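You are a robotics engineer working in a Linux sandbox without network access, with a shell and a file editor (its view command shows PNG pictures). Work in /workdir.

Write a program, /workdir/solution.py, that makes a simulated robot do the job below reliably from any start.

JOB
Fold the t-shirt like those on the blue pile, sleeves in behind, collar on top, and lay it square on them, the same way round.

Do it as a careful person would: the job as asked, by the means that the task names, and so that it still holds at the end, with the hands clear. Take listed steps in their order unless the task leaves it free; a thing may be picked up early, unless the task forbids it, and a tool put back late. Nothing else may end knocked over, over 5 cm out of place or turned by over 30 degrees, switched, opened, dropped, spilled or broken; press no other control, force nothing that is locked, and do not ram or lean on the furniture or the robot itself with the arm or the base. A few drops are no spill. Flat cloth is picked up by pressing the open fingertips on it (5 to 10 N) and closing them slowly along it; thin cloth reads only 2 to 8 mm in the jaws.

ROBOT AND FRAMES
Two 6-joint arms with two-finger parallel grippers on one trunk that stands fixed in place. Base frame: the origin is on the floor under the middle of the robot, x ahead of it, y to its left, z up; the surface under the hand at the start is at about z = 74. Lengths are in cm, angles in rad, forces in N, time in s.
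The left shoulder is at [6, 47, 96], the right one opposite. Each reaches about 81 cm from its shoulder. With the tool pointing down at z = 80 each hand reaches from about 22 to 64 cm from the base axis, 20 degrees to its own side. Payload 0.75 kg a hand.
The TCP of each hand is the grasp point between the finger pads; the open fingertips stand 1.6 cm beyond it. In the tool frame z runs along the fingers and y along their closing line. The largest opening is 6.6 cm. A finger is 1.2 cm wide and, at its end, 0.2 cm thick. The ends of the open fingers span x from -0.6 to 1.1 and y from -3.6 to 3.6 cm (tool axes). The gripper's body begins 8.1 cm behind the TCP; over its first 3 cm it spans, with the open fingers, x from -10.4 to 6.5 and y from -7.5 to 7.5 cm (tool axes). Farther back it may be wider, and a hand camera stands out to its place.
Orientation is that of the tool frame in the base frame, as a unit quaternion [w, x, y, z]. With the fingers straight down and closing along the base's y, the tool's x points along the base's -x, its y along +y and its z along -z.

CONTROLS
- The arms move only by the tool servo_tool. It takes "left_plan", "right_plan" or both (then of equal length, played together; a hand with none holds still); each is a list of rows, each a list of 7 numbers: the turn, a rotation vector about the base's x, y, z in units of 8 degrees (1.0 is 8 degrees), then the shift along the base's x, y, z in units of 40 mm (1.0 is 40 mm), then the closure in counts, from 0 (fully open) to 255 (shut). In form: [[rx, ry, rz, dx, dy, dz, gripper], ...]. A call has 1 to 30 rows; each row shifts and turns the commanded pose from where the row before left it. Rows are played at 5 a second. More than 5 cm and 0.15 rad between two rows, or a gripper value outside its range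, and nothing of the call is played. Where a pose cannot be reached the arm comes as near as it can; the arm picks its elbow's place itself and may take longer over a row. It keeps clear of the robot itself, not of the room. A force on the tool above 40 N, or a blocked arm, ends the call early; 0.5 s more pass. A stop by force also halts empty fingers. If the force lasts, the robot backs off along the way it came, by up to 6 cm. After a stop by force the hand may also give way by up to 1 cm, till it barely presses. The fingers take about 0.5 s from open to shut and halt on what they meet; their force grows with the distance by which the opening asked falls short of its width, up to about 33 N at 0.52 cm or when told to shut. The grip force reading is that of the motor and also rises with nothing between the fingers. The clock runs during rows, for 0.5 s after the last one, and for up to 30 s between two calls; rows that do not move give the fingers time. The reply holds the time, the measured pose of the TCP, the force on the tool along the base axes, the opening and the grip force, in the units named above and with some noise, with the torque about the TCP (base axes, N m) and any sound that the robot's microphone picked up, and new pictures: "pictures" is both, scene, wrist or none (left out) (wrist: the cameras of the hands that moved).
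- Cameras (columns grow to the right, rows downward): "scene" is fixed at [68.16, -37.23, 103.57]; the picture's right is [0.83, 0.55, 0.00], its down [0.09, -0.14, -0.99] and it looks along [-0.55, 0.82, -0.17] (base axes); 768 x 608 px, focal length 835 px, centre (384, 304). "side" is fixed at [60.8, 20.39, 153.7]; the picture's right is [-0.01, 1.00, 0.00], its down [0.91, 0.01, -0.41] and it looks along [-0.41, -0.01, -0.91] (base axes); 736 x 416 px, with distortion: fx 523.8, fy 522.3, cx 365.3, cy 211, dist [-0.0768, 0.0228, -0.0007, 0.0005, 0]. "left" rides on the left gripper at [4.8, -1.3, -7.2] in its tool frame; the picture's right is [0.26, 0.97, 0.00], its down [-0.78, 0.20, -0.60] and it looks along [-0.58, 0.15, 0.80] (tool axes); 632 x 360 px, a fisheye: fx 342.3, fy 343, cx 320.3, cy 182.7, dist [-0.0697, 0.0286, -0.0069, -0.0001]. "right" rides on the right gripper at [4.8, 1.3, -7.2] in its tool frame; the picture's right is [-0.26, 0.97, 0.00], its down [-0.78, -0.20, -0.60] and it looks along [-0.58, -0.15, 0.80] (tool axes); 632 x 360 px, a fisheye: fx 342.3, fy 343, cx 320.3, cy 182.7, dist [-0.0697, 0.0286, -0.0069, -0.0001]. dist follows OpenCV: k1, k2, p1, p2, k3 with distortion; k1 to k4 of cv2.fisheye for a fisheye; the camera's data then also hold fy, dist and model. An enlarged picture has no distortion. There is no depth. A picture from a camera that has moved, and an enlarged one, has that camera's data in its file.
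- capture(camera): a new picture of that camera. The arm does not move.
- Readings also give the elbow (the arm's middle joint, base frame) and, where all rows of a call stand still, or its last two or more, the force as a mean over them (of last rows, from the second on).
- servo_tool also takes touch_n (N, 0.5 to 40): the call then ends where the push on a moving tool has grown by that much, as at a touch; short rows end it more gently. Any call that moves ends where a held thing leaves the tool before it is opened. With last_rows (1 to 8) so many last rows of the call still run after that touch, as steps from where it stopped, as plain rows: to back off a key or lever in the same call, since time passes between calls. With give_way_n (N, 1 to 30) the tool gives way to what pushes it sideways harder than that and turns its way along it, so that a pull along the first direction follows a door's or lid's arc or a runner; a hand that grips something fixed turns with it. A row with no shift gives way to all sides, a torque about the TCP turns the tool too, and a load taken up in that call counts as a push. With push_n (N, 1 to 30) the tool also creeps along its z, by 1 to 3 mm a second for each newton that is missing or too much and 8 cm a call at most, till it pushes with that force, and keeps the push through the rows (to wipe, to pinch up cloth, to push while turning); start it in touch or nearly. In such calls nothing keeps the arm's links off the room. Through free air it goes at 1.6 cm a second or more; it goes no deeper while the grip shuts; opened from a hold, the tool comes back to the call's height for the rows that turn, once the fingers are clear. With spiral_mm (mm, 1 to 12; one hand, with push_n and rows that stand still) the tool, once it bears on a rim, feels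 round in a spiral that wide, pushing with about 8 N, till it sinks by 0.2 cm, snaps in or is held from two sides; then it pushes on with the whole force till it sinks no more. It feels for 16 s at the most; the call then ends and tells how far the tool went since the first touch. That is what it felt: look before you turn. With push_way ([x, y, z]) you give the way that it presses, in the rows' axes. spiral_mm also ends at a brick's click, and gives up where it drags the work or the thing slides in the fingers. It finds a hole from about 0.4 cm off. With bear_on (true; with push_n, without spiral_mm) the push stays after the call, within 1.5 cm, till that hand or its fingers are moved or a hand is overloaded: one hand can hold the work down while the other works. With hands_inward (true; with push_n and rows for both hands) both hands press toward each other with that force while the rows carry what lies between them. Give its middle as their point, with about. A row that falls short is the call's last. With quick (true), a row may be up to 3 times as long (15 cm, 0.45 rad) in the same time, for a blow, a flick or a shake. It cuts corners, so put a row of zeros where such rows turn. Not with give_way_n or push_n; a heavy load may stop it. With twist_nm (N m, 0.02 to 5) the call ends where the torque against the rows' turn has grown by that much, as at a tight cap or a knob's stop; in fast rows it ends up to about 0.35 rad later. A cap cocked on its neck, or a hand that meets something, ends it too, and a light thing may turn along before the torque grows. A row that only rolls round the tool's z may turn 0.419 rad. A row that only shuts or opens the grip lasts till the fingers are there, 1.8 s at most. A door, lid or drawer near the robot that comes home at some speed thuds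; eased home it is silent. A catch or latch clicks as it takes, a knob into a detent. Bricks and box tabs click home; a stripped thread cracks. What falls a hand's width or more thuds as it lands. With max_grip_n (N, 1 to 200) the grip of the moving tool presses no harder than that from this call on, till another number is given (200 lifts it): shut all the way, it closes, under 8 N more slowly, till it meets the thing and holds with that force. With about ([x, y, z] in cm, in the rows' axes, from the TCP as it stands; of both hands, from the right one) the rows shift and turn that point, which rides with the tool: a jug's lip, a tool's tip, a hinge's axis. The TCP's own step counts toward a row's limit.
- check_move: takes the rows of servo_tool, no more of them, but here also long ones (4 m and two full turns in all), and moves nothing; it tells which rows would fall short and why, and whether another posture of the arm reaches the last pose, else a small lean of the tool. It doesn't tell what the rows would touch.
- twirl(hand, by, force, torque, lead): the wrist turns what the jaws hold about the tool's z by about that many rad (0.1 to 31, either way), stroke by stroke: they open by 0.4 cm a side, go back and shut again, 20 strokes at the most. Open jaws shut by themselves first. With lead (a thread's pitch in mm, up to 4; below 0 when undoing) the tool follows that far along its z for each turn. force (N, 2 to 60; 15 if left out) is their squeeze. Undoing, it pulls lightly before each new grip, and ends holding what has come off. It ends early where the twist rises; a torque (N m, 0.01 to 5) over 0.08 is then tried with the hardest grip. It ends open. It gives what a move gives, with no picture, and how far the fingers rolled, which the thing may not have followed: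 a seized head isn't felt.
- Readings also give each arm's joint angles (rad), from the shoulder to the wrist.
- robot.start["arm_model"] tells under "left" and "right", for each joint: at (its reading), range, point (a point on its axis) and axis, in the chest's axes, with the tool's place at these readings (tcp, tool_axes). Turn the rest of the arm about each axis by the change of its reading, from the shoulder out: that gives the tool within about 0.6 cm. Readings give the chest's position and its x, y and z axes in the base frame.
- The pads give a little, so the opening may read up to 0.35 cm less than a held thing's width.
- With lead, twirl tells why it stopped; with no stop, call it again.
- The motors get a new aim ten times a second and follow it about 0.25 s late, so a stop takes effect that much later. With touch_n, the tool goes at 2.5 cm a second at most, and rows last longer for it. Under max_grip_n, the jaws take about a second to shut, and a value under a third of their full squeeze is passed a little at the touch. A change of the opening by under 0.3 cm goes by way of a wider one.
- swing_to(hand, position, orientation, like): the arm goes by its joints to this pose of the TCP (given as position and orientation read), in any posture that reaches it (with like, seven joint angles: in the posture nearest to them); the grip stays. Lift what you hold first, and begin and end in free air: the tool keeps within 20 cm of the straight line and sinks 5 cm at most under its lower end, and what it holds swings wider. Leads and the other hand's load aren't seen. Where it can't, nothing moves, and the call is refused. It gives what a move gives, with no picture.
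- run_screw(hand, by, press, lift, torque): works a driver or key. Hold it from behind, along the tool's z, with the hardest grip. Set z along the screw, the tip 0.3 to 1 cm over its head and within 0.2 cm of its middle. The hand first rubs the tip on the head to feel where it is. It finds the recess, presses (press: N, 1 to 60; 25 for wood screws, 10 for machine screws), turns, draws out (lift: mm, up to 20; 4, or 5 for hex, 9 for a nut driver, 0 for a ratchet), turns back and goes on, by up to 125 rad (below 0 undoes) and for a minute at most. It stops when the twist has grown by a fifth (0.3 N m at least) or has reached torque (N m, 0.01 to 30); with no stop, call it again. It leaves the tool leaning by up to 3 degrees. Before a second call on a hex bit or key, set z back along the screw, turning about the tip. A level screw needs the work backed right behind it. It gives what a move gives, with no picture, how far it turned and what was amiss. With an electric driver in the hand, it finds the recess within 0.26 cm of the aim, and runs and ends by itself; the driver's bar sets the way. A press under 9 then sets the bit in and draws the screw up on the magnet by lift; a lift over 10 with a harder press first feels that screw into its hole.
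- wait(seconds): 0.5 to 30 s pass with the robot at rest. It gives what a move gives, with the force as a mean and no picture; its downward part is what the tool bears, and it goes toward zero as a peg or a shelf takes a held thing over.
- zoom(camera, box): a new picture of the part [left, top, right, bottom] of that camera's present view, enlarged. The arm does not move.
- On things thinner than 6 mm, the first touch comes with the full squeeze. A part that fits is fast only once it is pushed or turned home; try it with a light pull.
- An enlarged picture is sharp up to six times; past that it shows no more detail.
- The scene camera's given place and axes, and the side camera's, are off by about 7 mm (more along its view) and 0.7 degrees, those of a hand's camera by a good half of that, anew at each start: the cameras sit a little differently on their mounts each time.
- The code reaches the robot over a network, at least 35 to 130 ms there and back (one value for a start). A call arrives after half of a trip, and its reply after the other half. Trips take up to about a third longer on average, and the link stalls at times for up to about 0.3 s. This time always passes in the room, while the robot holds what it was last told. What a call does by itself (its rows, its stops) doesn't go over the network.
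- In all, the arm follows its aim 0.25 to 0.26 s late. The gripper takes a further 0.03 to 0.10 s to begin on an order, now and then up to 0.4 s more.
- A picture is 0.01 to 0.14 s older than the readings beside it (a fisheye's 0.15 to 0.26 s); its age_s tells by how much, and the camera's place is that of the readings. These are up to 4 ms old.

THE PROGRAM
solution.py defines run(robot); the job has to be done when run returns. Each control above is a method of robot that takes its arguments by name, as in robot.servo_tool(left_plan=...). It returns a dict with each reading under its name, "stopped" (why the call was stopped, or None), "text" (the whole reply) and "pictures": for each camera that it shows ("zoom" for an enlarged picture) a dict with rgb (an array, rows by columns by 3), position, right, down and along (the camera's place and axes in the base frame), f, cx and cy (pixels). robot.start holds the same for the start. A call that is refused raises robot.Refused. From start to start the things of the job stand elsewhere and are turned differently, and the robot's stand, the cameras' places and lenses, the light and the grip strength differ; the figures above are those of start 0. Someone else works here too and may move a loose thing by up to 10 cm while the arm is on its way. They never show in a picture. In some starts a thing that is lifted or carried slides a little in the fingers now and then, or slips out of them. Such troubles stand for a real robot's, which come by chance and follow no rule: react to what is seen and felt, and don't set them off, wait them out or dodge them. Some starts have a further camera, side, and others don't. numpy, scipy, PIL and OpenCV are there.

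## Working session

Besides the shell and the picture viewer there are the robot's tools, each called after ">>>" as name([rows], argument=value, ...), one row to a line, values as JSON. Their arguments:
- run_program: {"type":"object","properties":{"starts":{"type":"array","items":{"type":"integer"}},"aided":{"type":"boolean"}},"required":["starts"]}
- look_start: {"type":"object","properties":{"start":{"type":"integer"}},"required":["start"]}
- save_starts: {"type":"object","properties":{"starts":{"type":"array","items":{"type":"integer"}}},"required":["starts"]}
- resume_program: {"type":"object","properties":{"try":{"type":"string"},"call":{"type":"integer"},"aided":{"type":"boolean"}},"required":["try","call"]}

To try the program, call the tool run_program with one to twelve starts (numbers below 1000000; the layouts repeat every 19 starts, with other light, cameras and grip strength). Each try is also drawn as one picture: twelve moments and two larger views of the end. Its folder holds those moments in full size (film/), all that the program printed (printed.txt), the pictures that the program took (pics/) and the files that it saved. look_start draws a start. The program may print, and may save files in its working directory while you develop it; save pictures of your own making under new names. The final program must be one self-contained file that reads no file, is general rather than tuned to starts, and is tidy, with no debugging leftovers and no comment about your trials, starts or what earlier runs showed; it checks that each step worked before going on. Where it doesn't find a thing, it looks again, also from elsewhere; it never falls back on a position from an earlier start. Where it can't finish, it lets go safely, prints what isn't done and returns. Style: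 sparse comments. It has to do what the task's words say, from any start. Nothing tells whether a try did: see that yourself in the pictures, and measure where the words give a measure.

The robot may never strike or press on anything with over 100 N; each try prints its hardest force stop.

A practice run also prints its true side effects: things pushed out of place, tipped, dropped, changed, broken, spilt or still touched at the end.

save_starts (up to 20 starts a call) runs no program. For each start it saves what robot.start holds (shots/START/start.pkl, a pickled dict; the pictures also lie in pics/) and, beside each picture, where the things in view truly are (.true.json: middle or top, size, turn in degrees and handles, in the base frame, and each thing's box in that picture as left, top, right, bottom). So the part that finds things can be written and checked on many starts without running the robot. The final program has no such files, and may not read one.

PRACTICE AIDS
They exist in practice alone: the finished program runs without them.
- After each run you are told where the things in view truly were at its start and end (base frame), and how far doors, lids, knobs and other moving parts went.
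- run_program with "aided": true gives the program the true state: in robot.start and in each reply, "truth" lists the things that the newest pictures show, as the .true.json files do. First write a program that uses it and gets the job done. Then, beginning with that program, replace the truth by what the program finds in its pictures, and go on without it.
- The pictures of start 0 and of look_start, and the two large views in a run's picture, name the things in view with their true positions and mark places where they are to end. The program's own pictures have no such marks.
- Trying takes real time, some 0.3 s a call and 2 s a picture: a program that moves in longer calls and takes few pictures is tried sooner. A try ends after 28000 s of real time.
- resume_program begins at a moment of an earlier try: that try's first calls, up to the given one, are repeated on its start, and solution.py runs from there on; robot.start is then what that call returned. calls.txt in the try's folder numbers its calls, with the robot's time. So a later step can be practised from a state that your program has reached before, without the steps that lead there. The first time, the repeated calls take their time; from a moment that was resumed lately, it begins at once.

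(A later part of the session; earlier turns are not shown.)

View /workdir/pics/o.png

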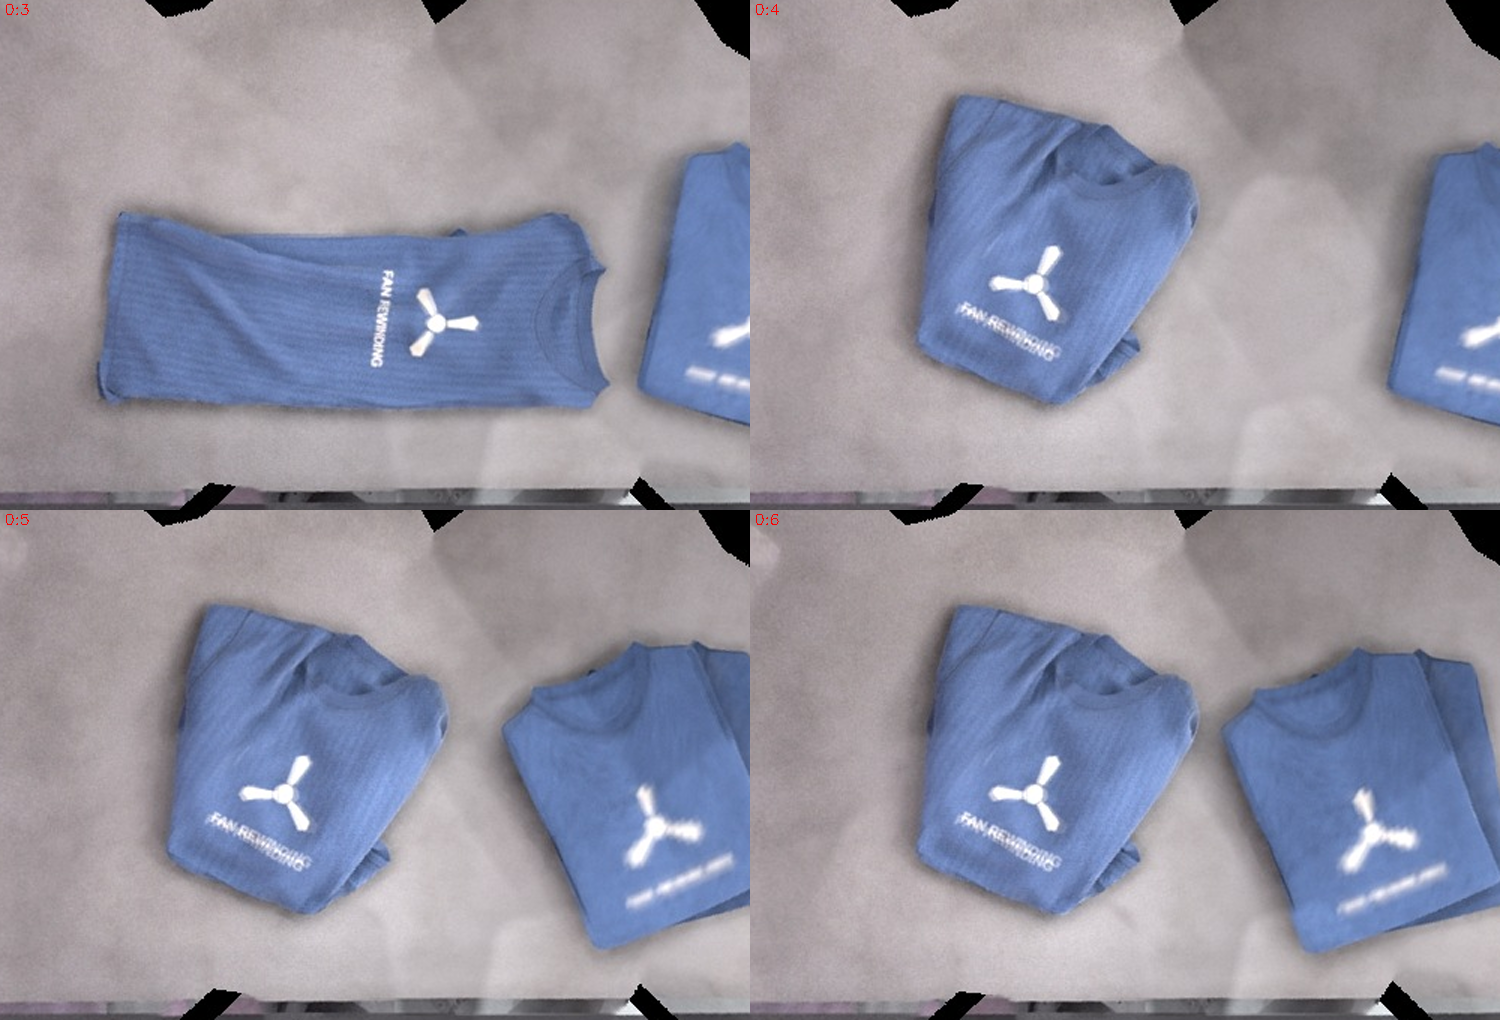

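View /workdir/pics/o2.png

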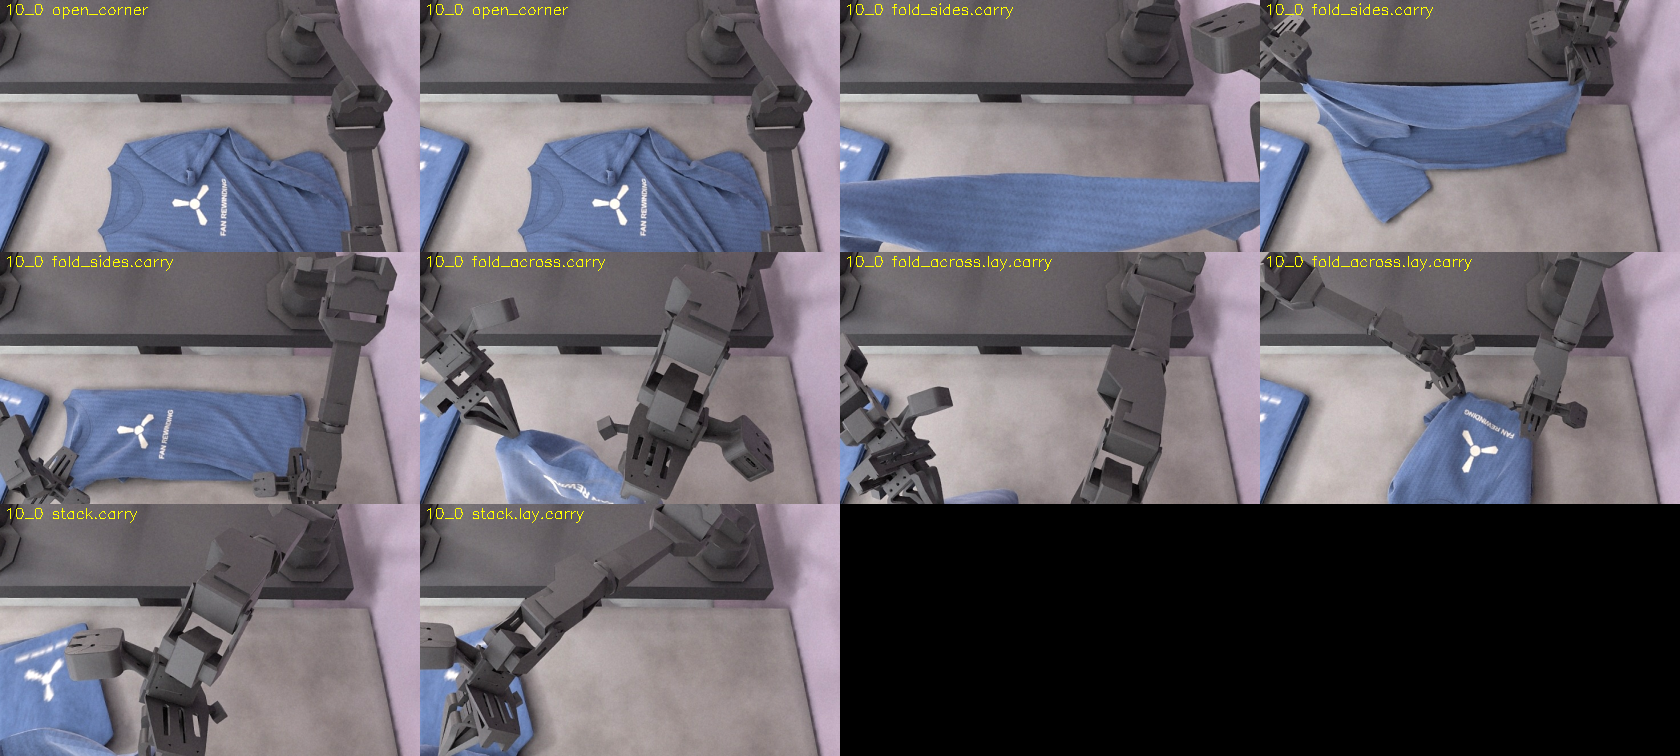

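```bash
cd /workdir; ls; ls dev src; wc -l src/* dev/*; cat src/a_core.py
```

```text
dev
pics
runs
shots
solution.py
src
start0
dev:
build.sh
cam.py
canon.py
dry.py
dry2.py
e1.py
e2.py
e3.py
e4.py
fake.py
lib0.py
lib1.py
logs.py
maps.py
pnp.py
pnp2.py
pnp3.py
pnp4.py
rec.py
sheet.py
t2.py
t3.py
t4.py
t5.py
t6.py
tcal.py
var.py

src:
a_core.py
b_eye.py
c_shape.py
d_hands.py
e_job.py
  220 src/a_core.py
  246 src/b_eye.py
  114 src/c_shape.py
   98 src/d_hands.py
  158 src/e_job.py
    2 dev/build.sh
   30 dev/cam.py
   32 dev/canon.py
   35 dev/dry.py
   10 dev/dry2.py
   31 dev/e1.py
   40 dev/e2.py
  119 dev/e3.py
   20 dev/e4.py
   33 dev/fake.py
   73 dev/lib0.py
   94 dev/lib1.py
   12 dev/logs.py
   14 dev/maps.py
   60 dev/pnp.py
   17 dev/pnp2.py
   43 dev/pnp3.py
    3 dev/pnp4.py
   66 dev/rec.py
   17 dev/sheet.py
   16 dev/t2.py
   29 dev/t3.py
   22 dev/t4.py
   15 dev/t5.py
   17 dev/t6.py
   25 dev/tcal.py
   17 dev/var.py
 1728 total
"""Fold the t-shirt and lay it on the blue pile.

Points on the table are complex numbers x + iy in cm; angles are in degrees.
A pose is [x, y, z of the fingertips, yaw, lean x, lean y, opening].
"""
import contextlib
import itertools

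import cv2
import numpy as np
from scipy import ndimage
from scipy.spatial.transform import Rotation as Rot

HANDS = ("left", "right")
TABLE = 74.0
OPEN = 6.6
TIP = 1.6
DOWN = Rot.from_matrix(np.diag([-1.0, 1.0, -1.0]))
UP = np.array([0.0, 0.0, 1.0])


class Trouble(Exception):
    pass


def way(angle):
    return np.exp(1j * np.radians(angle))


def angle(c):
    return np.degrees(np.angle(c))


def unit(c):
    return c / abs(c)


def dot(a, b):
    return (a * np.conj(b)).real


def flat(p):
    return complex(p[0], p[1])


def pose(at, height, yaw, lean=0j, opening=0.0):
    return np.array([at.real, at.imag, TABLE + height, yaw, lean.real, lean.imag, opening])


def shifted(q, by=0j, up=0.0, opening=None):
    q = q + [by.real, by.imag, up, 0, 0, 0, 0]
    if opening is not None:
        q[6] = opening
    return q


def attitude(q):
    lean = Rot.from_rotvec(np.stack([q[..., 5], -q[..., 4], 0 * q[..., 4]], -1), degrees=True)
    return lean * Rot.from_rotvec(q[..., 3:4] * UP, degrees=True) * DOWN


def pose_of(tip, turn, yaw_near, opening):
    z = turn.apply(UP)
    lean = unit(flat(z) + 1e-9) * np.degrees(np.arccos(np.clip(-z[2], -1, 1)))
    q = pose(flat(tip), tip[2] - TABLE, yaw_near, lean, opening)
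    q[3] -= (attitude(q).inv() * turn).as_rotvec(degrees=True)[2]
    return q


class Arm:
    """Geometry of one arm, and the fitted difference between its readings and its true pose."""

    SPREAD = np.repeat([2.5, 0.3, 0.25, 0.4, 0.35], [6, 6, 3, 3, 3])
    BODY = np.array([(-10.4, 0, -9.7), (6.5, 0, -9.7), (0, 7.5, -9.7), (0, -7.5, -9.7)])

    def __init__(self, start, hand):
        model = start["arm_model"][hand]
        points = np.array(model["point"])
        self.shoulder = points[1] + start["chest position"]
        self.foot = flat(self.shoulder)
        self.upper = np.linalg.norm(points[3] - points[1])
        self.fore = np.linalg.norm(points[5] - points[3])
        self.hand = np.linalg.norm(model["tcp"] - points[5]) + TIP
        self.errors = np.zeros(len(self.SPREAD))

    def links(self, q):
        tool = attitude(q).as_matrix()
        wrist = q[:3] - self.hand * tool[:, 2]
        d = wrist - self.shoulder
        span = np.linalg.norm(d)
        bend = (self.upper ** 2 + span ** 2 - self.fore ** 2) / (2 * self.upper * span)
        stoop = np.arctan2(abs(flat(d)), d[2]) - np.arccos(min(bend, 1.0))
        out = unit(flat(d)) * np.sin(stoop)
        elbow = self.shoulder + self.upper * np.array([out.real, out.imag, np.cos(stoop)])
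        fore = (wrist - elbow) / np.linalg.norm(wrist - elbow)
        across = np.array([-d[1], d[0], 0]) / abs(flat(d))
        hinge = np.cross(fore, tool[:, 2])
        axes = np.array([UP, across, across, fore, hinge / np.linalg.norm(hinge), tool[:, 2]])
        return elbow, wrist, axes, tool

    def reaches(self, q):
        elbow, wrist, axes, tool = self.links(q)
        return (np.linalg.norm(wrist - self.shoulder) < self.upper + self.fore - 0.9
                and elbow[2] > self.shoulder[2] + 5.2
                and -0.5 < axes[3] @ axes[5] < 0.975
                and axes[4] @ axes[1] > 0.2
                and axes[4] @ tool[:, 1] > -0.985
                and q[2] + (self.BODY @ tool[2]).min() > TABLE + 1)

    def leaning(self, at, height, yaw, opening=0.0, toward=None, least=0.0, most=100.0):
        """The most upright command that brings the fingertips to the point."""
        toward = unit(at - self.foot) if toward is None else toward
        for lean in np.arange(least, most, 3.0):
            q = pose(at, height, yaw, toward * lean, opening)
            if self.reaches(q) and self.reaches(self.aimed(q)):
                return self.aimed(q)
        raise Trouble("a place that is needed lies out of reach")

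    def eased(self, q):
        """The command, leaning further out if it has to."""
        out = unit(flat(q) - self.foot)
        more = (q + [0, 0, 0, 0, lean * out.real, lean * out.imag, 0] for lean in range(0, 40, 2))
        return next(filter(self.reaches, more), q)

    def level(self, at, height, yaw, opening):
        """Like leaning, with both fingertips at one height and room to press; the yaw yields as far as it must."""
        for most in (32, 47):
            for turn in np.linspace(yaw, angle(at - self.foot), 12):
                with contextlib.suppress(Trouble):
                    toward = way(turn) * np.sign(dot(way(turn), at - self.foot))
                    return shifted(self.leaning(at, height - 1.5, turn, opening, toward, most=most), up=1.5)
        raise Trouble("a place that is needed lies out of reach")

    def error_basis(self, q):
        """Maps the error terms to a turn (degrees) about the fingertips and a shift (cm)."""
        elbow, wrist, axes, tool = self.links(q)
        pivots = np.array([self.shoulder, self.shoulder, elbow, wrist, wrist, wrist])
        basis = np.zeros((6, len(self.SPREAD)))
        basis[:3, :6] = basis[:3, 6:12] = axes.T
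        basis[3:, 6:12] = np.radians(np.cross(axes, q[:3] - pivots)).T
        basis[3:, 12:15] = np.eye(3)
        basis[:3, 15:18] = basis[3:, 18:] = tool
        return basis

    def aimed(self, q):
        """What to ask for so that the fingers truly get to q."""
        error = self.error_basis(q)[:, :15] @ self.errors[:15]
        return pose_of(q[:3] - error[3:], Rot.from_rotvec(-error[:3], degrees=True) * attitude(q), q[3], q[6])


class Rig:
    """Moves the hands through absolute poses."""

    def __init__(self, robot):
        self.robot = robot
        self.reply = robot.start
        self.arm = {h: Arm(robot.start, h) for h in HANDS}
        self.goal = {h: np.zeros(7) for h in HANDS}
        self.goal = {h: self.read(h) for h in HANDS}
        for q in self.goal.values():
            q[3:6] *= np.abs(q[3:6]).max() > 3

    def read(self, hand):
        w, *xyz = self.reply[hand + "_orientation"]
        turn = Rot.from_quat([*xyz, w])
        tip = self.reply[hand + "_position"] + turn.apply(TIP * UP)
        return pose_of(tip, turn, self.goal[hand][3], self.reply[hand + "_opening"])

    def force(self, hand):
        return np.array(self.reply.get(hand + "_mean force") or self.reply[hand + "_contact_force"])

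    @staticmethod
    def rows(track):
        turns = attitude(track)
        return np.c_[(turns[1:] * turns[:-1].inv()).as_rotvec(degrees=True) / 8,
                     np.diff(track[:, :3] - turns.apply(TIP * UP), axis=0) / 4,
                     np.clip(255 * (1 - track[1:, 6] / OPEN), 0, 255)]

    def tracks(self, paths, step, twist, least, pause):
        tracks = {h: self.goal[h][None] for h in paths}
        for stops in zip(*(np.atleast_2d(p) for p in paths.values())):
            count = least
            while True:
                legs = {h: np.linspace(tracks[h][-1], q, count + 1) for h, q in zip(paths, stops)}
                rows = np.vstack([self.rows(leg) for leg in legs.values()])
                excess = max(np.linalg.norm(rows[:, :3], axis=1).max() * 8 / twist,
                             np.linalg.norm(rows[:, 3:6], axis=1).max() * 4 / step)
                if excess <= 1:
                    break
                count = max(count + 1, int(count * excess))
            tracks = {h: np.vstack([tracks[h], legs[h][1:]]) for h in paths}
        return {h: np.vstack([t] + [t[-1]] * pause) for h, t in tracks.items()}

    def move(self, paths, step=4.5, least=1, pause=0, **options):
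        """Plays the paths together; False if the robot ended the move early."""
        if step > 5:
            options["quick"] = True
        tracks = self.tracks(paths, step, 18 if step > 5 else 8.4, least, pause)
        for first in range(0, len(next(iter(tracks.values()))) - 1, 30):
            parts = {h: t[first:first + 31] for h, t in tracks.items()}
            self.reply = self.robot.servo_tool(**{h + "_plan": self.rows(t).tolist() for h, t in parts.items()},
                                               **options)
            if self.reply["stopped"] or "out of reach" in self.reply["text"]:
                for h, t in parts.items():
                    self.resume_from(h, t)
                return False
            self.goal.update({h: t[-1] for h, t in parts.items()})
        return True

    def resume_from(self, hand, track):
        fine = np.vstack([np.linspace(a, b, 8) for a, b in zip(track, track[1:])])
        now = self.read(hand)
        gap = np.linalg.norm(fine[:, :3] - now[:3], axis=1) + 15 * (attitude(fine) * attitude(now).inv()).magnitude()
        self.goal[hand] = fine[gap.argmin()]
        if gap.min() > 1.8:
            self.goal[hand][:6] = self.read(hand)[:6]

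    def go(self, paths, **options):
        if not self.move(paths, **options):
            raise Trouble("a move was cut short: " + (self.reply["stopped"] or "out of reach"))
```

```bash
cd /workdir; cat src/b_eye.py src/c_shape.py
```

```text
class Grid:
    """A top view of the table."""

    def __init__(self, low=8 - 76j, high=90 + 66j, scale=5):
        self.low, self.scale = low, scale
        self.cells = np.add.outer(np.arange(low.real, high.real, 1 / scale), 1j * np.arange(low.imag, high.imag, 1 / scale))

    def place(self, pixels):
        pixels = np.reshape(pixels, (-1, 2))
        return self.low + (pixels[:, 1] + 1j * pixels[:, 0]) / self.scale

    def value(self, image, at):
        at = (np.asarray(at) - self.low) * self.scale
        return image[np.clip(np.rint(at.real).astype(int), 0, image.shape[0] - 1),
                     np.clip(np.rint(at.imag).astype(int), 0, image.shape[1] - 1)]


GRID = Grid()


def disc(size):
    return cv2.getStructuringElement(cv2.MORPH_ELLIPSE, (size, size))


class View:
    """One picture of a hand's fisheye camera, taken with open fingers."""

    FINGERS = ([(-20, 238), (205, 138), (236, 165), (212, 370), (-20, 370)],
               [(422, 84), (660, 108), (660, 370), (508, 370), (422, 135)])

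    def __init__(self, picture, hand, arms, poses):
        self.picture, self.hand, self.arm = picture, hand, arms[hand]
        self.tip = poses[hand][:3]
        self.basis = self.arm.error_basis(poses[hand])
        self.own_error = np.zeros(6)
        self.settle()
        self.clear = np.ones(picture["rgb"].shape[:2], np.uint8)
        for finger in self.FINGERS:
            finger = np.array(finger)
            if hand == "left":
                finger[:, 0] = 2 * picture["cx"] - finger[:, 0]
            cv2.fillPoly(self.clear, [finger], 0)
        other = HANDS[hand == "left"]
        elbow, wrist, _, tool = arms[other].links(poses[other])
        balls = [(p, 6) for p in np.linspace(elbow, wrist, 8)]
        balls += [(poses[other][:3] + tool @ p, r) for p, r in
                  (((0, 0, -4), 6), ((0, 0, -11), 9), ((0, 0, -17), 7), ((-9, 0, -14), 6))]
        for centre, radius in balls:
            u, v = self.pixels(centre)
            size = picture["f"] * radius / np.linalg.norm(centre - self.place)
            cv2.circle(self.clear, (int(u), int(v)), int(1.15 * size), 0, -1)
        self.clear = cv2.erode(self.clear, disc(19))

    def settle(self):
        error = self.basis @ self.arm.errors + self.own_error
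        turn = Rot.from_rotvec(error[:3], degrees=True)
        self.axes = turn.apply([self.picture[k] for k in ("right", "down", "along")])
        self.place = self.tip + turn.apply(self.picture["position"] - self.tip) + error[3:]

    def bent(self, theta):
        k, t2 = self.picture["dist"].tolist(), theta * theta
        return theta * (1 + t2 * (k[0] + t2 * (k[1] + t2 * (k[2] + t2 * k[3]))))

    def pixels(self, points):
        p = self.picture
        x, y, z = np.moveaxis(((points - self.place) @ self.axes.T).astype(np.float32), -1, 0)
        r = np.sqrt(x * x + y * y) + 1e-6
        theta = np.arctan2(r, z)
        gain = self.bent(theta) / r
        return np.where(theta < 1.1, p["f"] * x * gain + p["cx"] - 0.5, -5000), p["fy"] * y * gain + p["cy"] - 0.5

    def from_above(self, height):
        """The picture laid on the level plane at that height, and where it is of use."""
        u, v = self.pixels(np.dstack([GRID.cells.real, GRID.cells.imag, np.full(GRID.cells.shape, TABLE + height)]))
        u, v = u.astype(np.float32), v.astype(np.float32)
        steep = np.abs(GRID.cells - flat(self.place)) < 1.6 * (self.place[2] - TABLE - height)
        return (cv2.remap(self.picture["rgb"], u, v, cv2.INTER_CUBIC, borderMode=cv2.BORDER_REPLICATE),
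                (cv2.remap(self.clear, u, v, cv2.INTER_NEAREST) > 0) & steep)

    def rays(self, at, height):
        return (np.c_[at.real, at.imag, np.full(len(at), TABLE + height)] - self.place) @ self.axes.T

    def hits(self, rays, height):
        """Where the rays meet the plane, their slope, and how that changes with the view's six errors."""
        d = rays @ self.axes
        slope = d[:, :2] / d[:, 2:]
        points = self.place + d / d[:, 2:] * (TABLE + height - self.place[2])[:, None]
        motion = np.concatenate([np.radians(np.cross(np.eye(3), (points - self.tip)[:, None])),
                                 np.broadcast_to(np.eye(3), (len(d), 3, 3))], 1)
        change = motion[:, :, :2] - motion[:, :, 2:] * slope[:, None]
        return points[:, :2], slope, change.transpose(0, 2, 1)


def blueness(rgb):
    rgb = cv2.GaussianBlur(rgb.astype(np.float32), (0, 0), 0.8)
    return (rgb[..., 2] - rgb[..., 0]) / (rgb[..., 2] + rgb[..., 0] + 8)


BLUE = 0.14


def texture(rgb, seen):
    grey = np.log(rgb.astype(np.float32).mean(-1) + 5)
    both = np.dstack([grey, blueness(rgb)]) * seen[..., None]
    weight = seen.astype(np.float32)

    def smooth(sigma):
        return cv2.GaussianBlur(both, (0, 0), sigma) / (cv2.GaussianBlur(weight, (0, 0), sigma)[..., None] + 1e-4)

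    return (smooth(0.8) - smooth(5)) * weight[..., None]


def near_cloth(rgb, seen, margin):
    cloth = cv2.morphologyEx(((blueness(rgb) > BLUE) & seen).astype(np.uint8), cv2.MORPH_OPEN, disc(5))
    return cv2.dilate(cloth, np.ones((13, 13))) & cv2.erode(seen.astype(np.uint8), np.ones((margin, margin)), borderValue=0)


def rough_matches(views):
    """Pairs of views with the table points that look alike in both, however far off the views are."""
    sift = cv2.SIFT_create(400, contrastThreshold=0.012)
    found = []
    for view in views:
        rgb, seen = view.from_above(0.4)
        keys, marks = sift.detectAndCompute(np.ascontiguousarray(rgb[..., 0]), near_cloth(rgb, seen, 9))
        found.append((GRID.place([k.pt for k in keys]), way(np.array([k.angle for k in keys])), marks))
    for (i, (a, turn_a, marks_a)), (j, (b, turn_b, marks_b)) in itertools.combinations(enumerate(found), 2):
        if min(len(a), len(b)) < 5:
            continue
        cost = (marks_a ** 2).sum(1)[:, None] + (marks_b ** 2).sum(1) - 2 * marks_a @ marks_b.T
        cost[(np.abs(a[:, None] - b) > 18) | (dot(turn_a[:, None], turn_b) < 0.85)] = 3e5
        two = np.partition(cost, 1, axis=1)
        good = (two[:, 0] < 0.6 * two[:, 1]) & (two[:, 0] < 9e4)
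        a, b = a[good], b[cost.argmin(1)[good]]
        agree = (np.abs((a - b)[:, None] - (a - b)) < 0.5 + 0.25 * np.abs(a[:, None] - a)).sum(1)
        good = (agree >= 5) & (agree > 0.6 * len(a))
        if good.sum() >= 4:
            yield i, j, a[good], b[good]


def fine_matches(views, half=11, search=9):
    found = []
    for view in views:
        rgb, seen = view.from_above(0.4)
        image, usable = texture(rgb, seen), near_cloth(rgb, seen, 2 * half + 3)
        edge = half + search + 1
        usable[:edge] = usable[-edge:] = usable[:, :edge] = usable[:, -edge:] = 0
        corners = cv2.goodFeaturesToTrack(image[..., 0] - image[..., 1], 70, 0.004, 12, mask=usable, blockSize=9)
        found.append((image, usable, [] if corners is None else corners.reshape(-1, 2).astype(int)))
    for (i, (first, _, corners)), (j, (second, usable, _)) in itertools.combinations(enumerate(found), 2):
        pairs = []
        for u, v in corners:
            if not usable[v, u]:
                continue
            wide = half + search
            score = cv2.matchTemplate(second[v - wide:v + wide + 1, u - wide:u + wide + 1],
                                      first[v - half:v + half + 1, u - half:u + half + 1], cv2.TM_CCOEFF_NORMED)
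            _, best, _, (x, y) = cv2.minMaxLoc(score)
            if best < 0.75 or min(x, y) == 0 or max(x, y) == 2 * search:
                continue
            s = score[y - 1:y + 2, x - 1:x + 2]
            mixed = (s[0, 2] + s[2, 0] - s[0, 0] - s[2, 2]) / 4
            curve = np.array([[2 * best - s[1, 0] - s[1, 2], mixed], [mixed, 2 * best - s[0, 1] - s[2, 1]]])
            if np.linalg.eigvalsh(curve)[0] > 0.015:
                peak = np.linalg.solve(curve, [(s[1, 2] - s[1, 0]) / 2, (s[2, 1] - s[0, 1]) / 2])
                pairs.append([(u, v), peak + (u + x - search, v + y - search)])
        if len(pairs) >= 3:
            pairs = np.array(pairs)
            yield i, j, GRID.place(pairs[:, 0]), GRID.place(pairs[:, 1])


def adjust(views, matches, heights, fit_arms):
    """Robust least squares on the arms' and the views' errors, so that matched rays meet."""
    count = len(Arm.SPREAD)
    spread = np.r_[Arm.SPREAD, Arm.SPREAD, np.tile(np.repeat([0.25, 0.12], 3), len(views))]
    x = np.concatenate([next(v.arm.errors for v in views if v.hand == h) if fit_arms else np.zeros(count) for h in HANDS]
                       + [v.own_error for v in views])
    lifts = []
    for n, view in enumerate(views):
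        lift = np.zeros((6, len(x)))
        lift[:, 2 * count + 6 * n:][:, :6] = np.eye(6)
        lift[:, count * HANDS.index(view.hand):][:, :count] = view.basis * fit_arms
        lifts.append(lift)
    pairs = [(i, j, views[i].rays(a, 0.4), views[j].rays(b, 0.4), *heights((a + b) / 2)) for i, j, a, b in matches]
    miss = np.array([np.inf])
    for noise in (3, 1.5, 0.7, 0.35, 0.2, 0.12, 0.1, 0.1):
        normal, slope, misses = np.diag(spread ** -2.0), x / spread ** 2, []
        for i, j, rays_a, rays_b, height, doubt in pairs:
            (a, slant_a, move_a), (b, slant_b, move_b) = views[i].hits(rays_a, height), views[j].hits(rays_b, height)
            parallax = (slant_a - slant_b) * doubt[:, None]
            weight = np.linalg.inv(noise ** 2 * np.eye(2) + parallax[:, :, None] * parallax[:, None])
            size = np.einsum("ni,nij,nj->n", a - b, weight, a - b)
            weight /= (1 + size / 2)[:, None, None]
            move, lift = np.concatenate([move_a, -move_b], 2), np.vstack([lifts[i], lifts[j]])
            weighted = (weight @ move).reshape(-1, 12)
            normal += lift.T @ (weighted.T @ move.reshape(-1, 12)) @ lift
            slope += lift.T @ (weighted.T @ (a - b).ravel())
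            misses.append(np.sqrt(size) * noise)
        x = x - np.linalg.solve(normal, slope)
        for n, view in enumerate(views):
            if fit_arms:
                view.arm.errors = x[count * HANDS.index(view.hand):][:count]
            view.own_error = x[2 * count + 6 * n:][:6]
            view.settle()
        miss = np.concatenate(misses + [[np.inf]])
    return int((miss < 0.2).sum())


class Map:
    """The views merged into one top view."""

    def __init__(self, views, height=0.5):
        total, weights = 0, 1e-20
        for view in views:
            rgb, seen = view.from_above(height)
            slant = np.abs(GRID.cells - flat(view.place)) / (view.place[2] - TABLE)
            inside = np.minimum(cv2.distanceTransform(seen.astype(np.uint8), cv2.DIST_L2, 3) / 12, 1)
            weight = (inside ** 3 / (1 + slant ** 2) ** 10).astype(np.float32)
            total, weights = total + rgb * weight[..., None], weights + weight
        self.rgb = total / weights[..., None]
        self.seen = weights > 1e-15
        self.blue = cv2.morphologyEx((blueness(self.rgb) > BLUE).astype(np.uint8), cv2.MORPH_OPEN, disc(3))

    def blobs(self):
        labels, _ = ndimage.label(ndimage.binary_fill_holes(self.blue))
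        areas = np.bincount(labels.ravel())[1:] / GRID.scale ** 2
        return [labels == n + 1 for n in np.argsort(-areas) if areas[n] > 300]


def calibrate(views):
    def anywhere(at):
        return np.full(len(at), 0.4), np.full(len(at), 1.5)

    adjust(views, rough_matches(views), anywhere, True)
    top = Map(views)
    blobs = top.blobs()
    if not blobs:
        return 0
    shirt = cv2.dilate(blobs[0].astype(np.uint8), disc(15))
    printed = cv2.dilate((blobs[0] & (top.blue == 0)).astype(np.uint8), disc(9))

    def heights(at):
        return np.full(len(at), 0.35), np.where(GRID.value(printed, at), 0.2, np.where(GRID.value(shirt, at), 1.0, 30))

    return adjust(views, fine_matches(views), heights, True)


class Garment:
    """A blue patch with a print. Its own coordinates run toward the collar (real) and to the left of that (imaginary)."""

    def __init__(self, top, blob):
        self.top, self.cells = top, GRID.cells[blob]
        inner = cv2.erode(blob.astype(np.uint8), disc(11)) > 0
        tint, light = blueness(top.rgb), top.rgb[..., 0]
        ink = inner & (tint < 0.6 * np.median(tint[inner])) & (light > 1.35 * np.median(light[inner]))
        labels = ndimage.label(cv2.dilate(ink.astype(np.uint8), disc(5)))[0] * ink
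        if labels.max() < 2:
            raise Trouble("the print of a shirt is not to be seen")
        emblem = labels == np.bincount(labels[ink]).argmax()
        self.emblem = self.origin = GRID.cells[emblem].mean()
        words = GRID.cells[ink & ~emblem & (np.abs(GRID.cells - self.emblem) < 14)]
        if len(words) < 25:
            raise Trouble("the print of a shirt is not to be seen")
        self.up = 1j * np.sqrt(unit(((words - words.mean()) ** 2).sum()))
        self.up *= np.sign(dot(self.up, self.emblem - words.mean()))

    def at(self, own):
        return self.origin + own * self.up

    def own(self, at):
        return (at - self.origin) / self.up

    def rim(self, start, toward):
        """The last cloth on a line, in own coordinates."""
        p = (self.own(self.cells) - start) / toward
        return start + toward * p.real[np.abs(p.imag) < 0.4].max(initial=-99)

    def extent(self, toward):
        return np.quantile(dot(self.own(self.cells), toward), 0.9995)

    def sides(self):
        stations = np.linspace(-self.extent(-1) + 4, self.extent(1) - 8, 15)
        return np.array([[self.rim(a, side) for a in stations] for side in (1j, -1j)])

    def squared(self, trust=1.0):
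        """Turns the axes toward the two side edges and puts the origin in the middle."""
        middle = self.sides().mean(0)
        self.skew = np.median(angle(middle[7:] - middle[:-7]))
        self.up *= way(trust * self.skew)
        left, right = np.median(self.sides().imag, axis=1)
        self.length, self.width = self.extent(1) + self.extent(-1), left - right
        self.origin = self.at(complex(self.extent(1) - self.length / 2, (left + right) / 2))
        return self

    def turned_corner(self, side):
        """Where a hem corner lies that is turned over, the way along its hem, and where it belongs."""
        hem = -self.extent(-1)
        home = hem + side * max(dot(self.rim(share * hem, side), side) for share in (0.25, 0.35))
        slants = -way(np.arange(25, 66) * -side.imag)
        gaps = [dot(home, slant) - self.extent(slant) for slant in slants]
        gap, slant = max(gaps), slants[np.argmax(gaps)]
        if gap < 7:
            return None
        corner, root = self.at(home - (2 * gap - 2.2) * slant), self.at(home - side * gap / dot(side, slant))
        shade = texture(self.top.rgb, self.top.seen)[..., 0]
        slack = 1j * unit(root - corner) * np.arange(-4, 4, 0.2)
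        lines = np.array([np.linspace(corner + a, root + b, 80) for a in slack for b in slack])
        line = lines[GRID.value(shade, lines[:, 8:-8]).mean(1).argmin()]
        return line[0], unit(line[-1] - line[0]), self.at(home)


class Eye:
    """Looks at the table with the hand cameras. A stand is (bearing, distance, height, roll, lean) from the shoulder."""

    TOUR = [((-38, 42, 30, 0, 0), (45, 42, 30, 0, 0)),
            ((-22, 52, 26, -75, 10), (32, 52, 26, 75, 10)),
            ((-20, 58, 32, -150, 30), (42, 58, 32, 150, 30)),
            ((-42, 50, 28, 75, 10), (52, 40, 28, -60, 15))]
    SURVEY = [((-45, 48, 44, 150, 25), (25, 32, 44, -150, 20)),
              ((-35, 28, 44, 150, 25), (45, 48, 44, -150, 25)),
              ((-10, 52, 44, 140, 30), (25, 58, 44, -150, 40)),
              ((-30, 58, 44, 140, 40), (-5, 46, 44, -150, 30))]

    def __init__(self, rig):
        self.rig = rig
        self.views = []

    def stand(self, hand, bearing, distance, height, roll, lean):
        return pose(self.rig.arm[hand].foot + distance * way(bearing), height, bearing + roll, lean * way(bearing), OPEN)

    def visit(self, stands, hands):
        views = []
        for pair in stands:
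            self.rig.move({h: self.stand(h, *stand) for h, stand in zip(HANDS, pair) if h in hands}, step=8, pause=2)
            poses = {h: self.rig.read(h) for h in HANDS}
            views += [View(self.rig.robot.capture(camera=h)["pictures"][h], h, self.rig.arm, poses) for h in hands]
        return views

    def learn(self):
        for _ in range(2):
            close = self.visit(self.TOUR, HANDS)
            self.views = self.visit(self.SURVEY, HANDS)
            if calibrate(close + self.views) > 60:
                return
        raise Trouble("no shirt is to be seen")

    def survey(self, hands=HANDS):
        self.views = self.visit(self.SURVEY, hands)

    def garment(self, near=None, low=0.5, high=0.5):
        """The patch nearest to a place, or the largest, whose edge rises from low to high."""
        top = Map(self.views, high)
        blobs = top.blobs()
        if not blobs:
            raise Trouble("no shirt is to be seen")
        blob = blobs[0] if near is None else min(blobs, key=lambda b: abs(GRID.cells[b].mean() - near))
        if high > low:
            blob = blob & ndimage.binary_fill_holes(Map(self.views, low).blue)
        return Garment(top, blob)
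```

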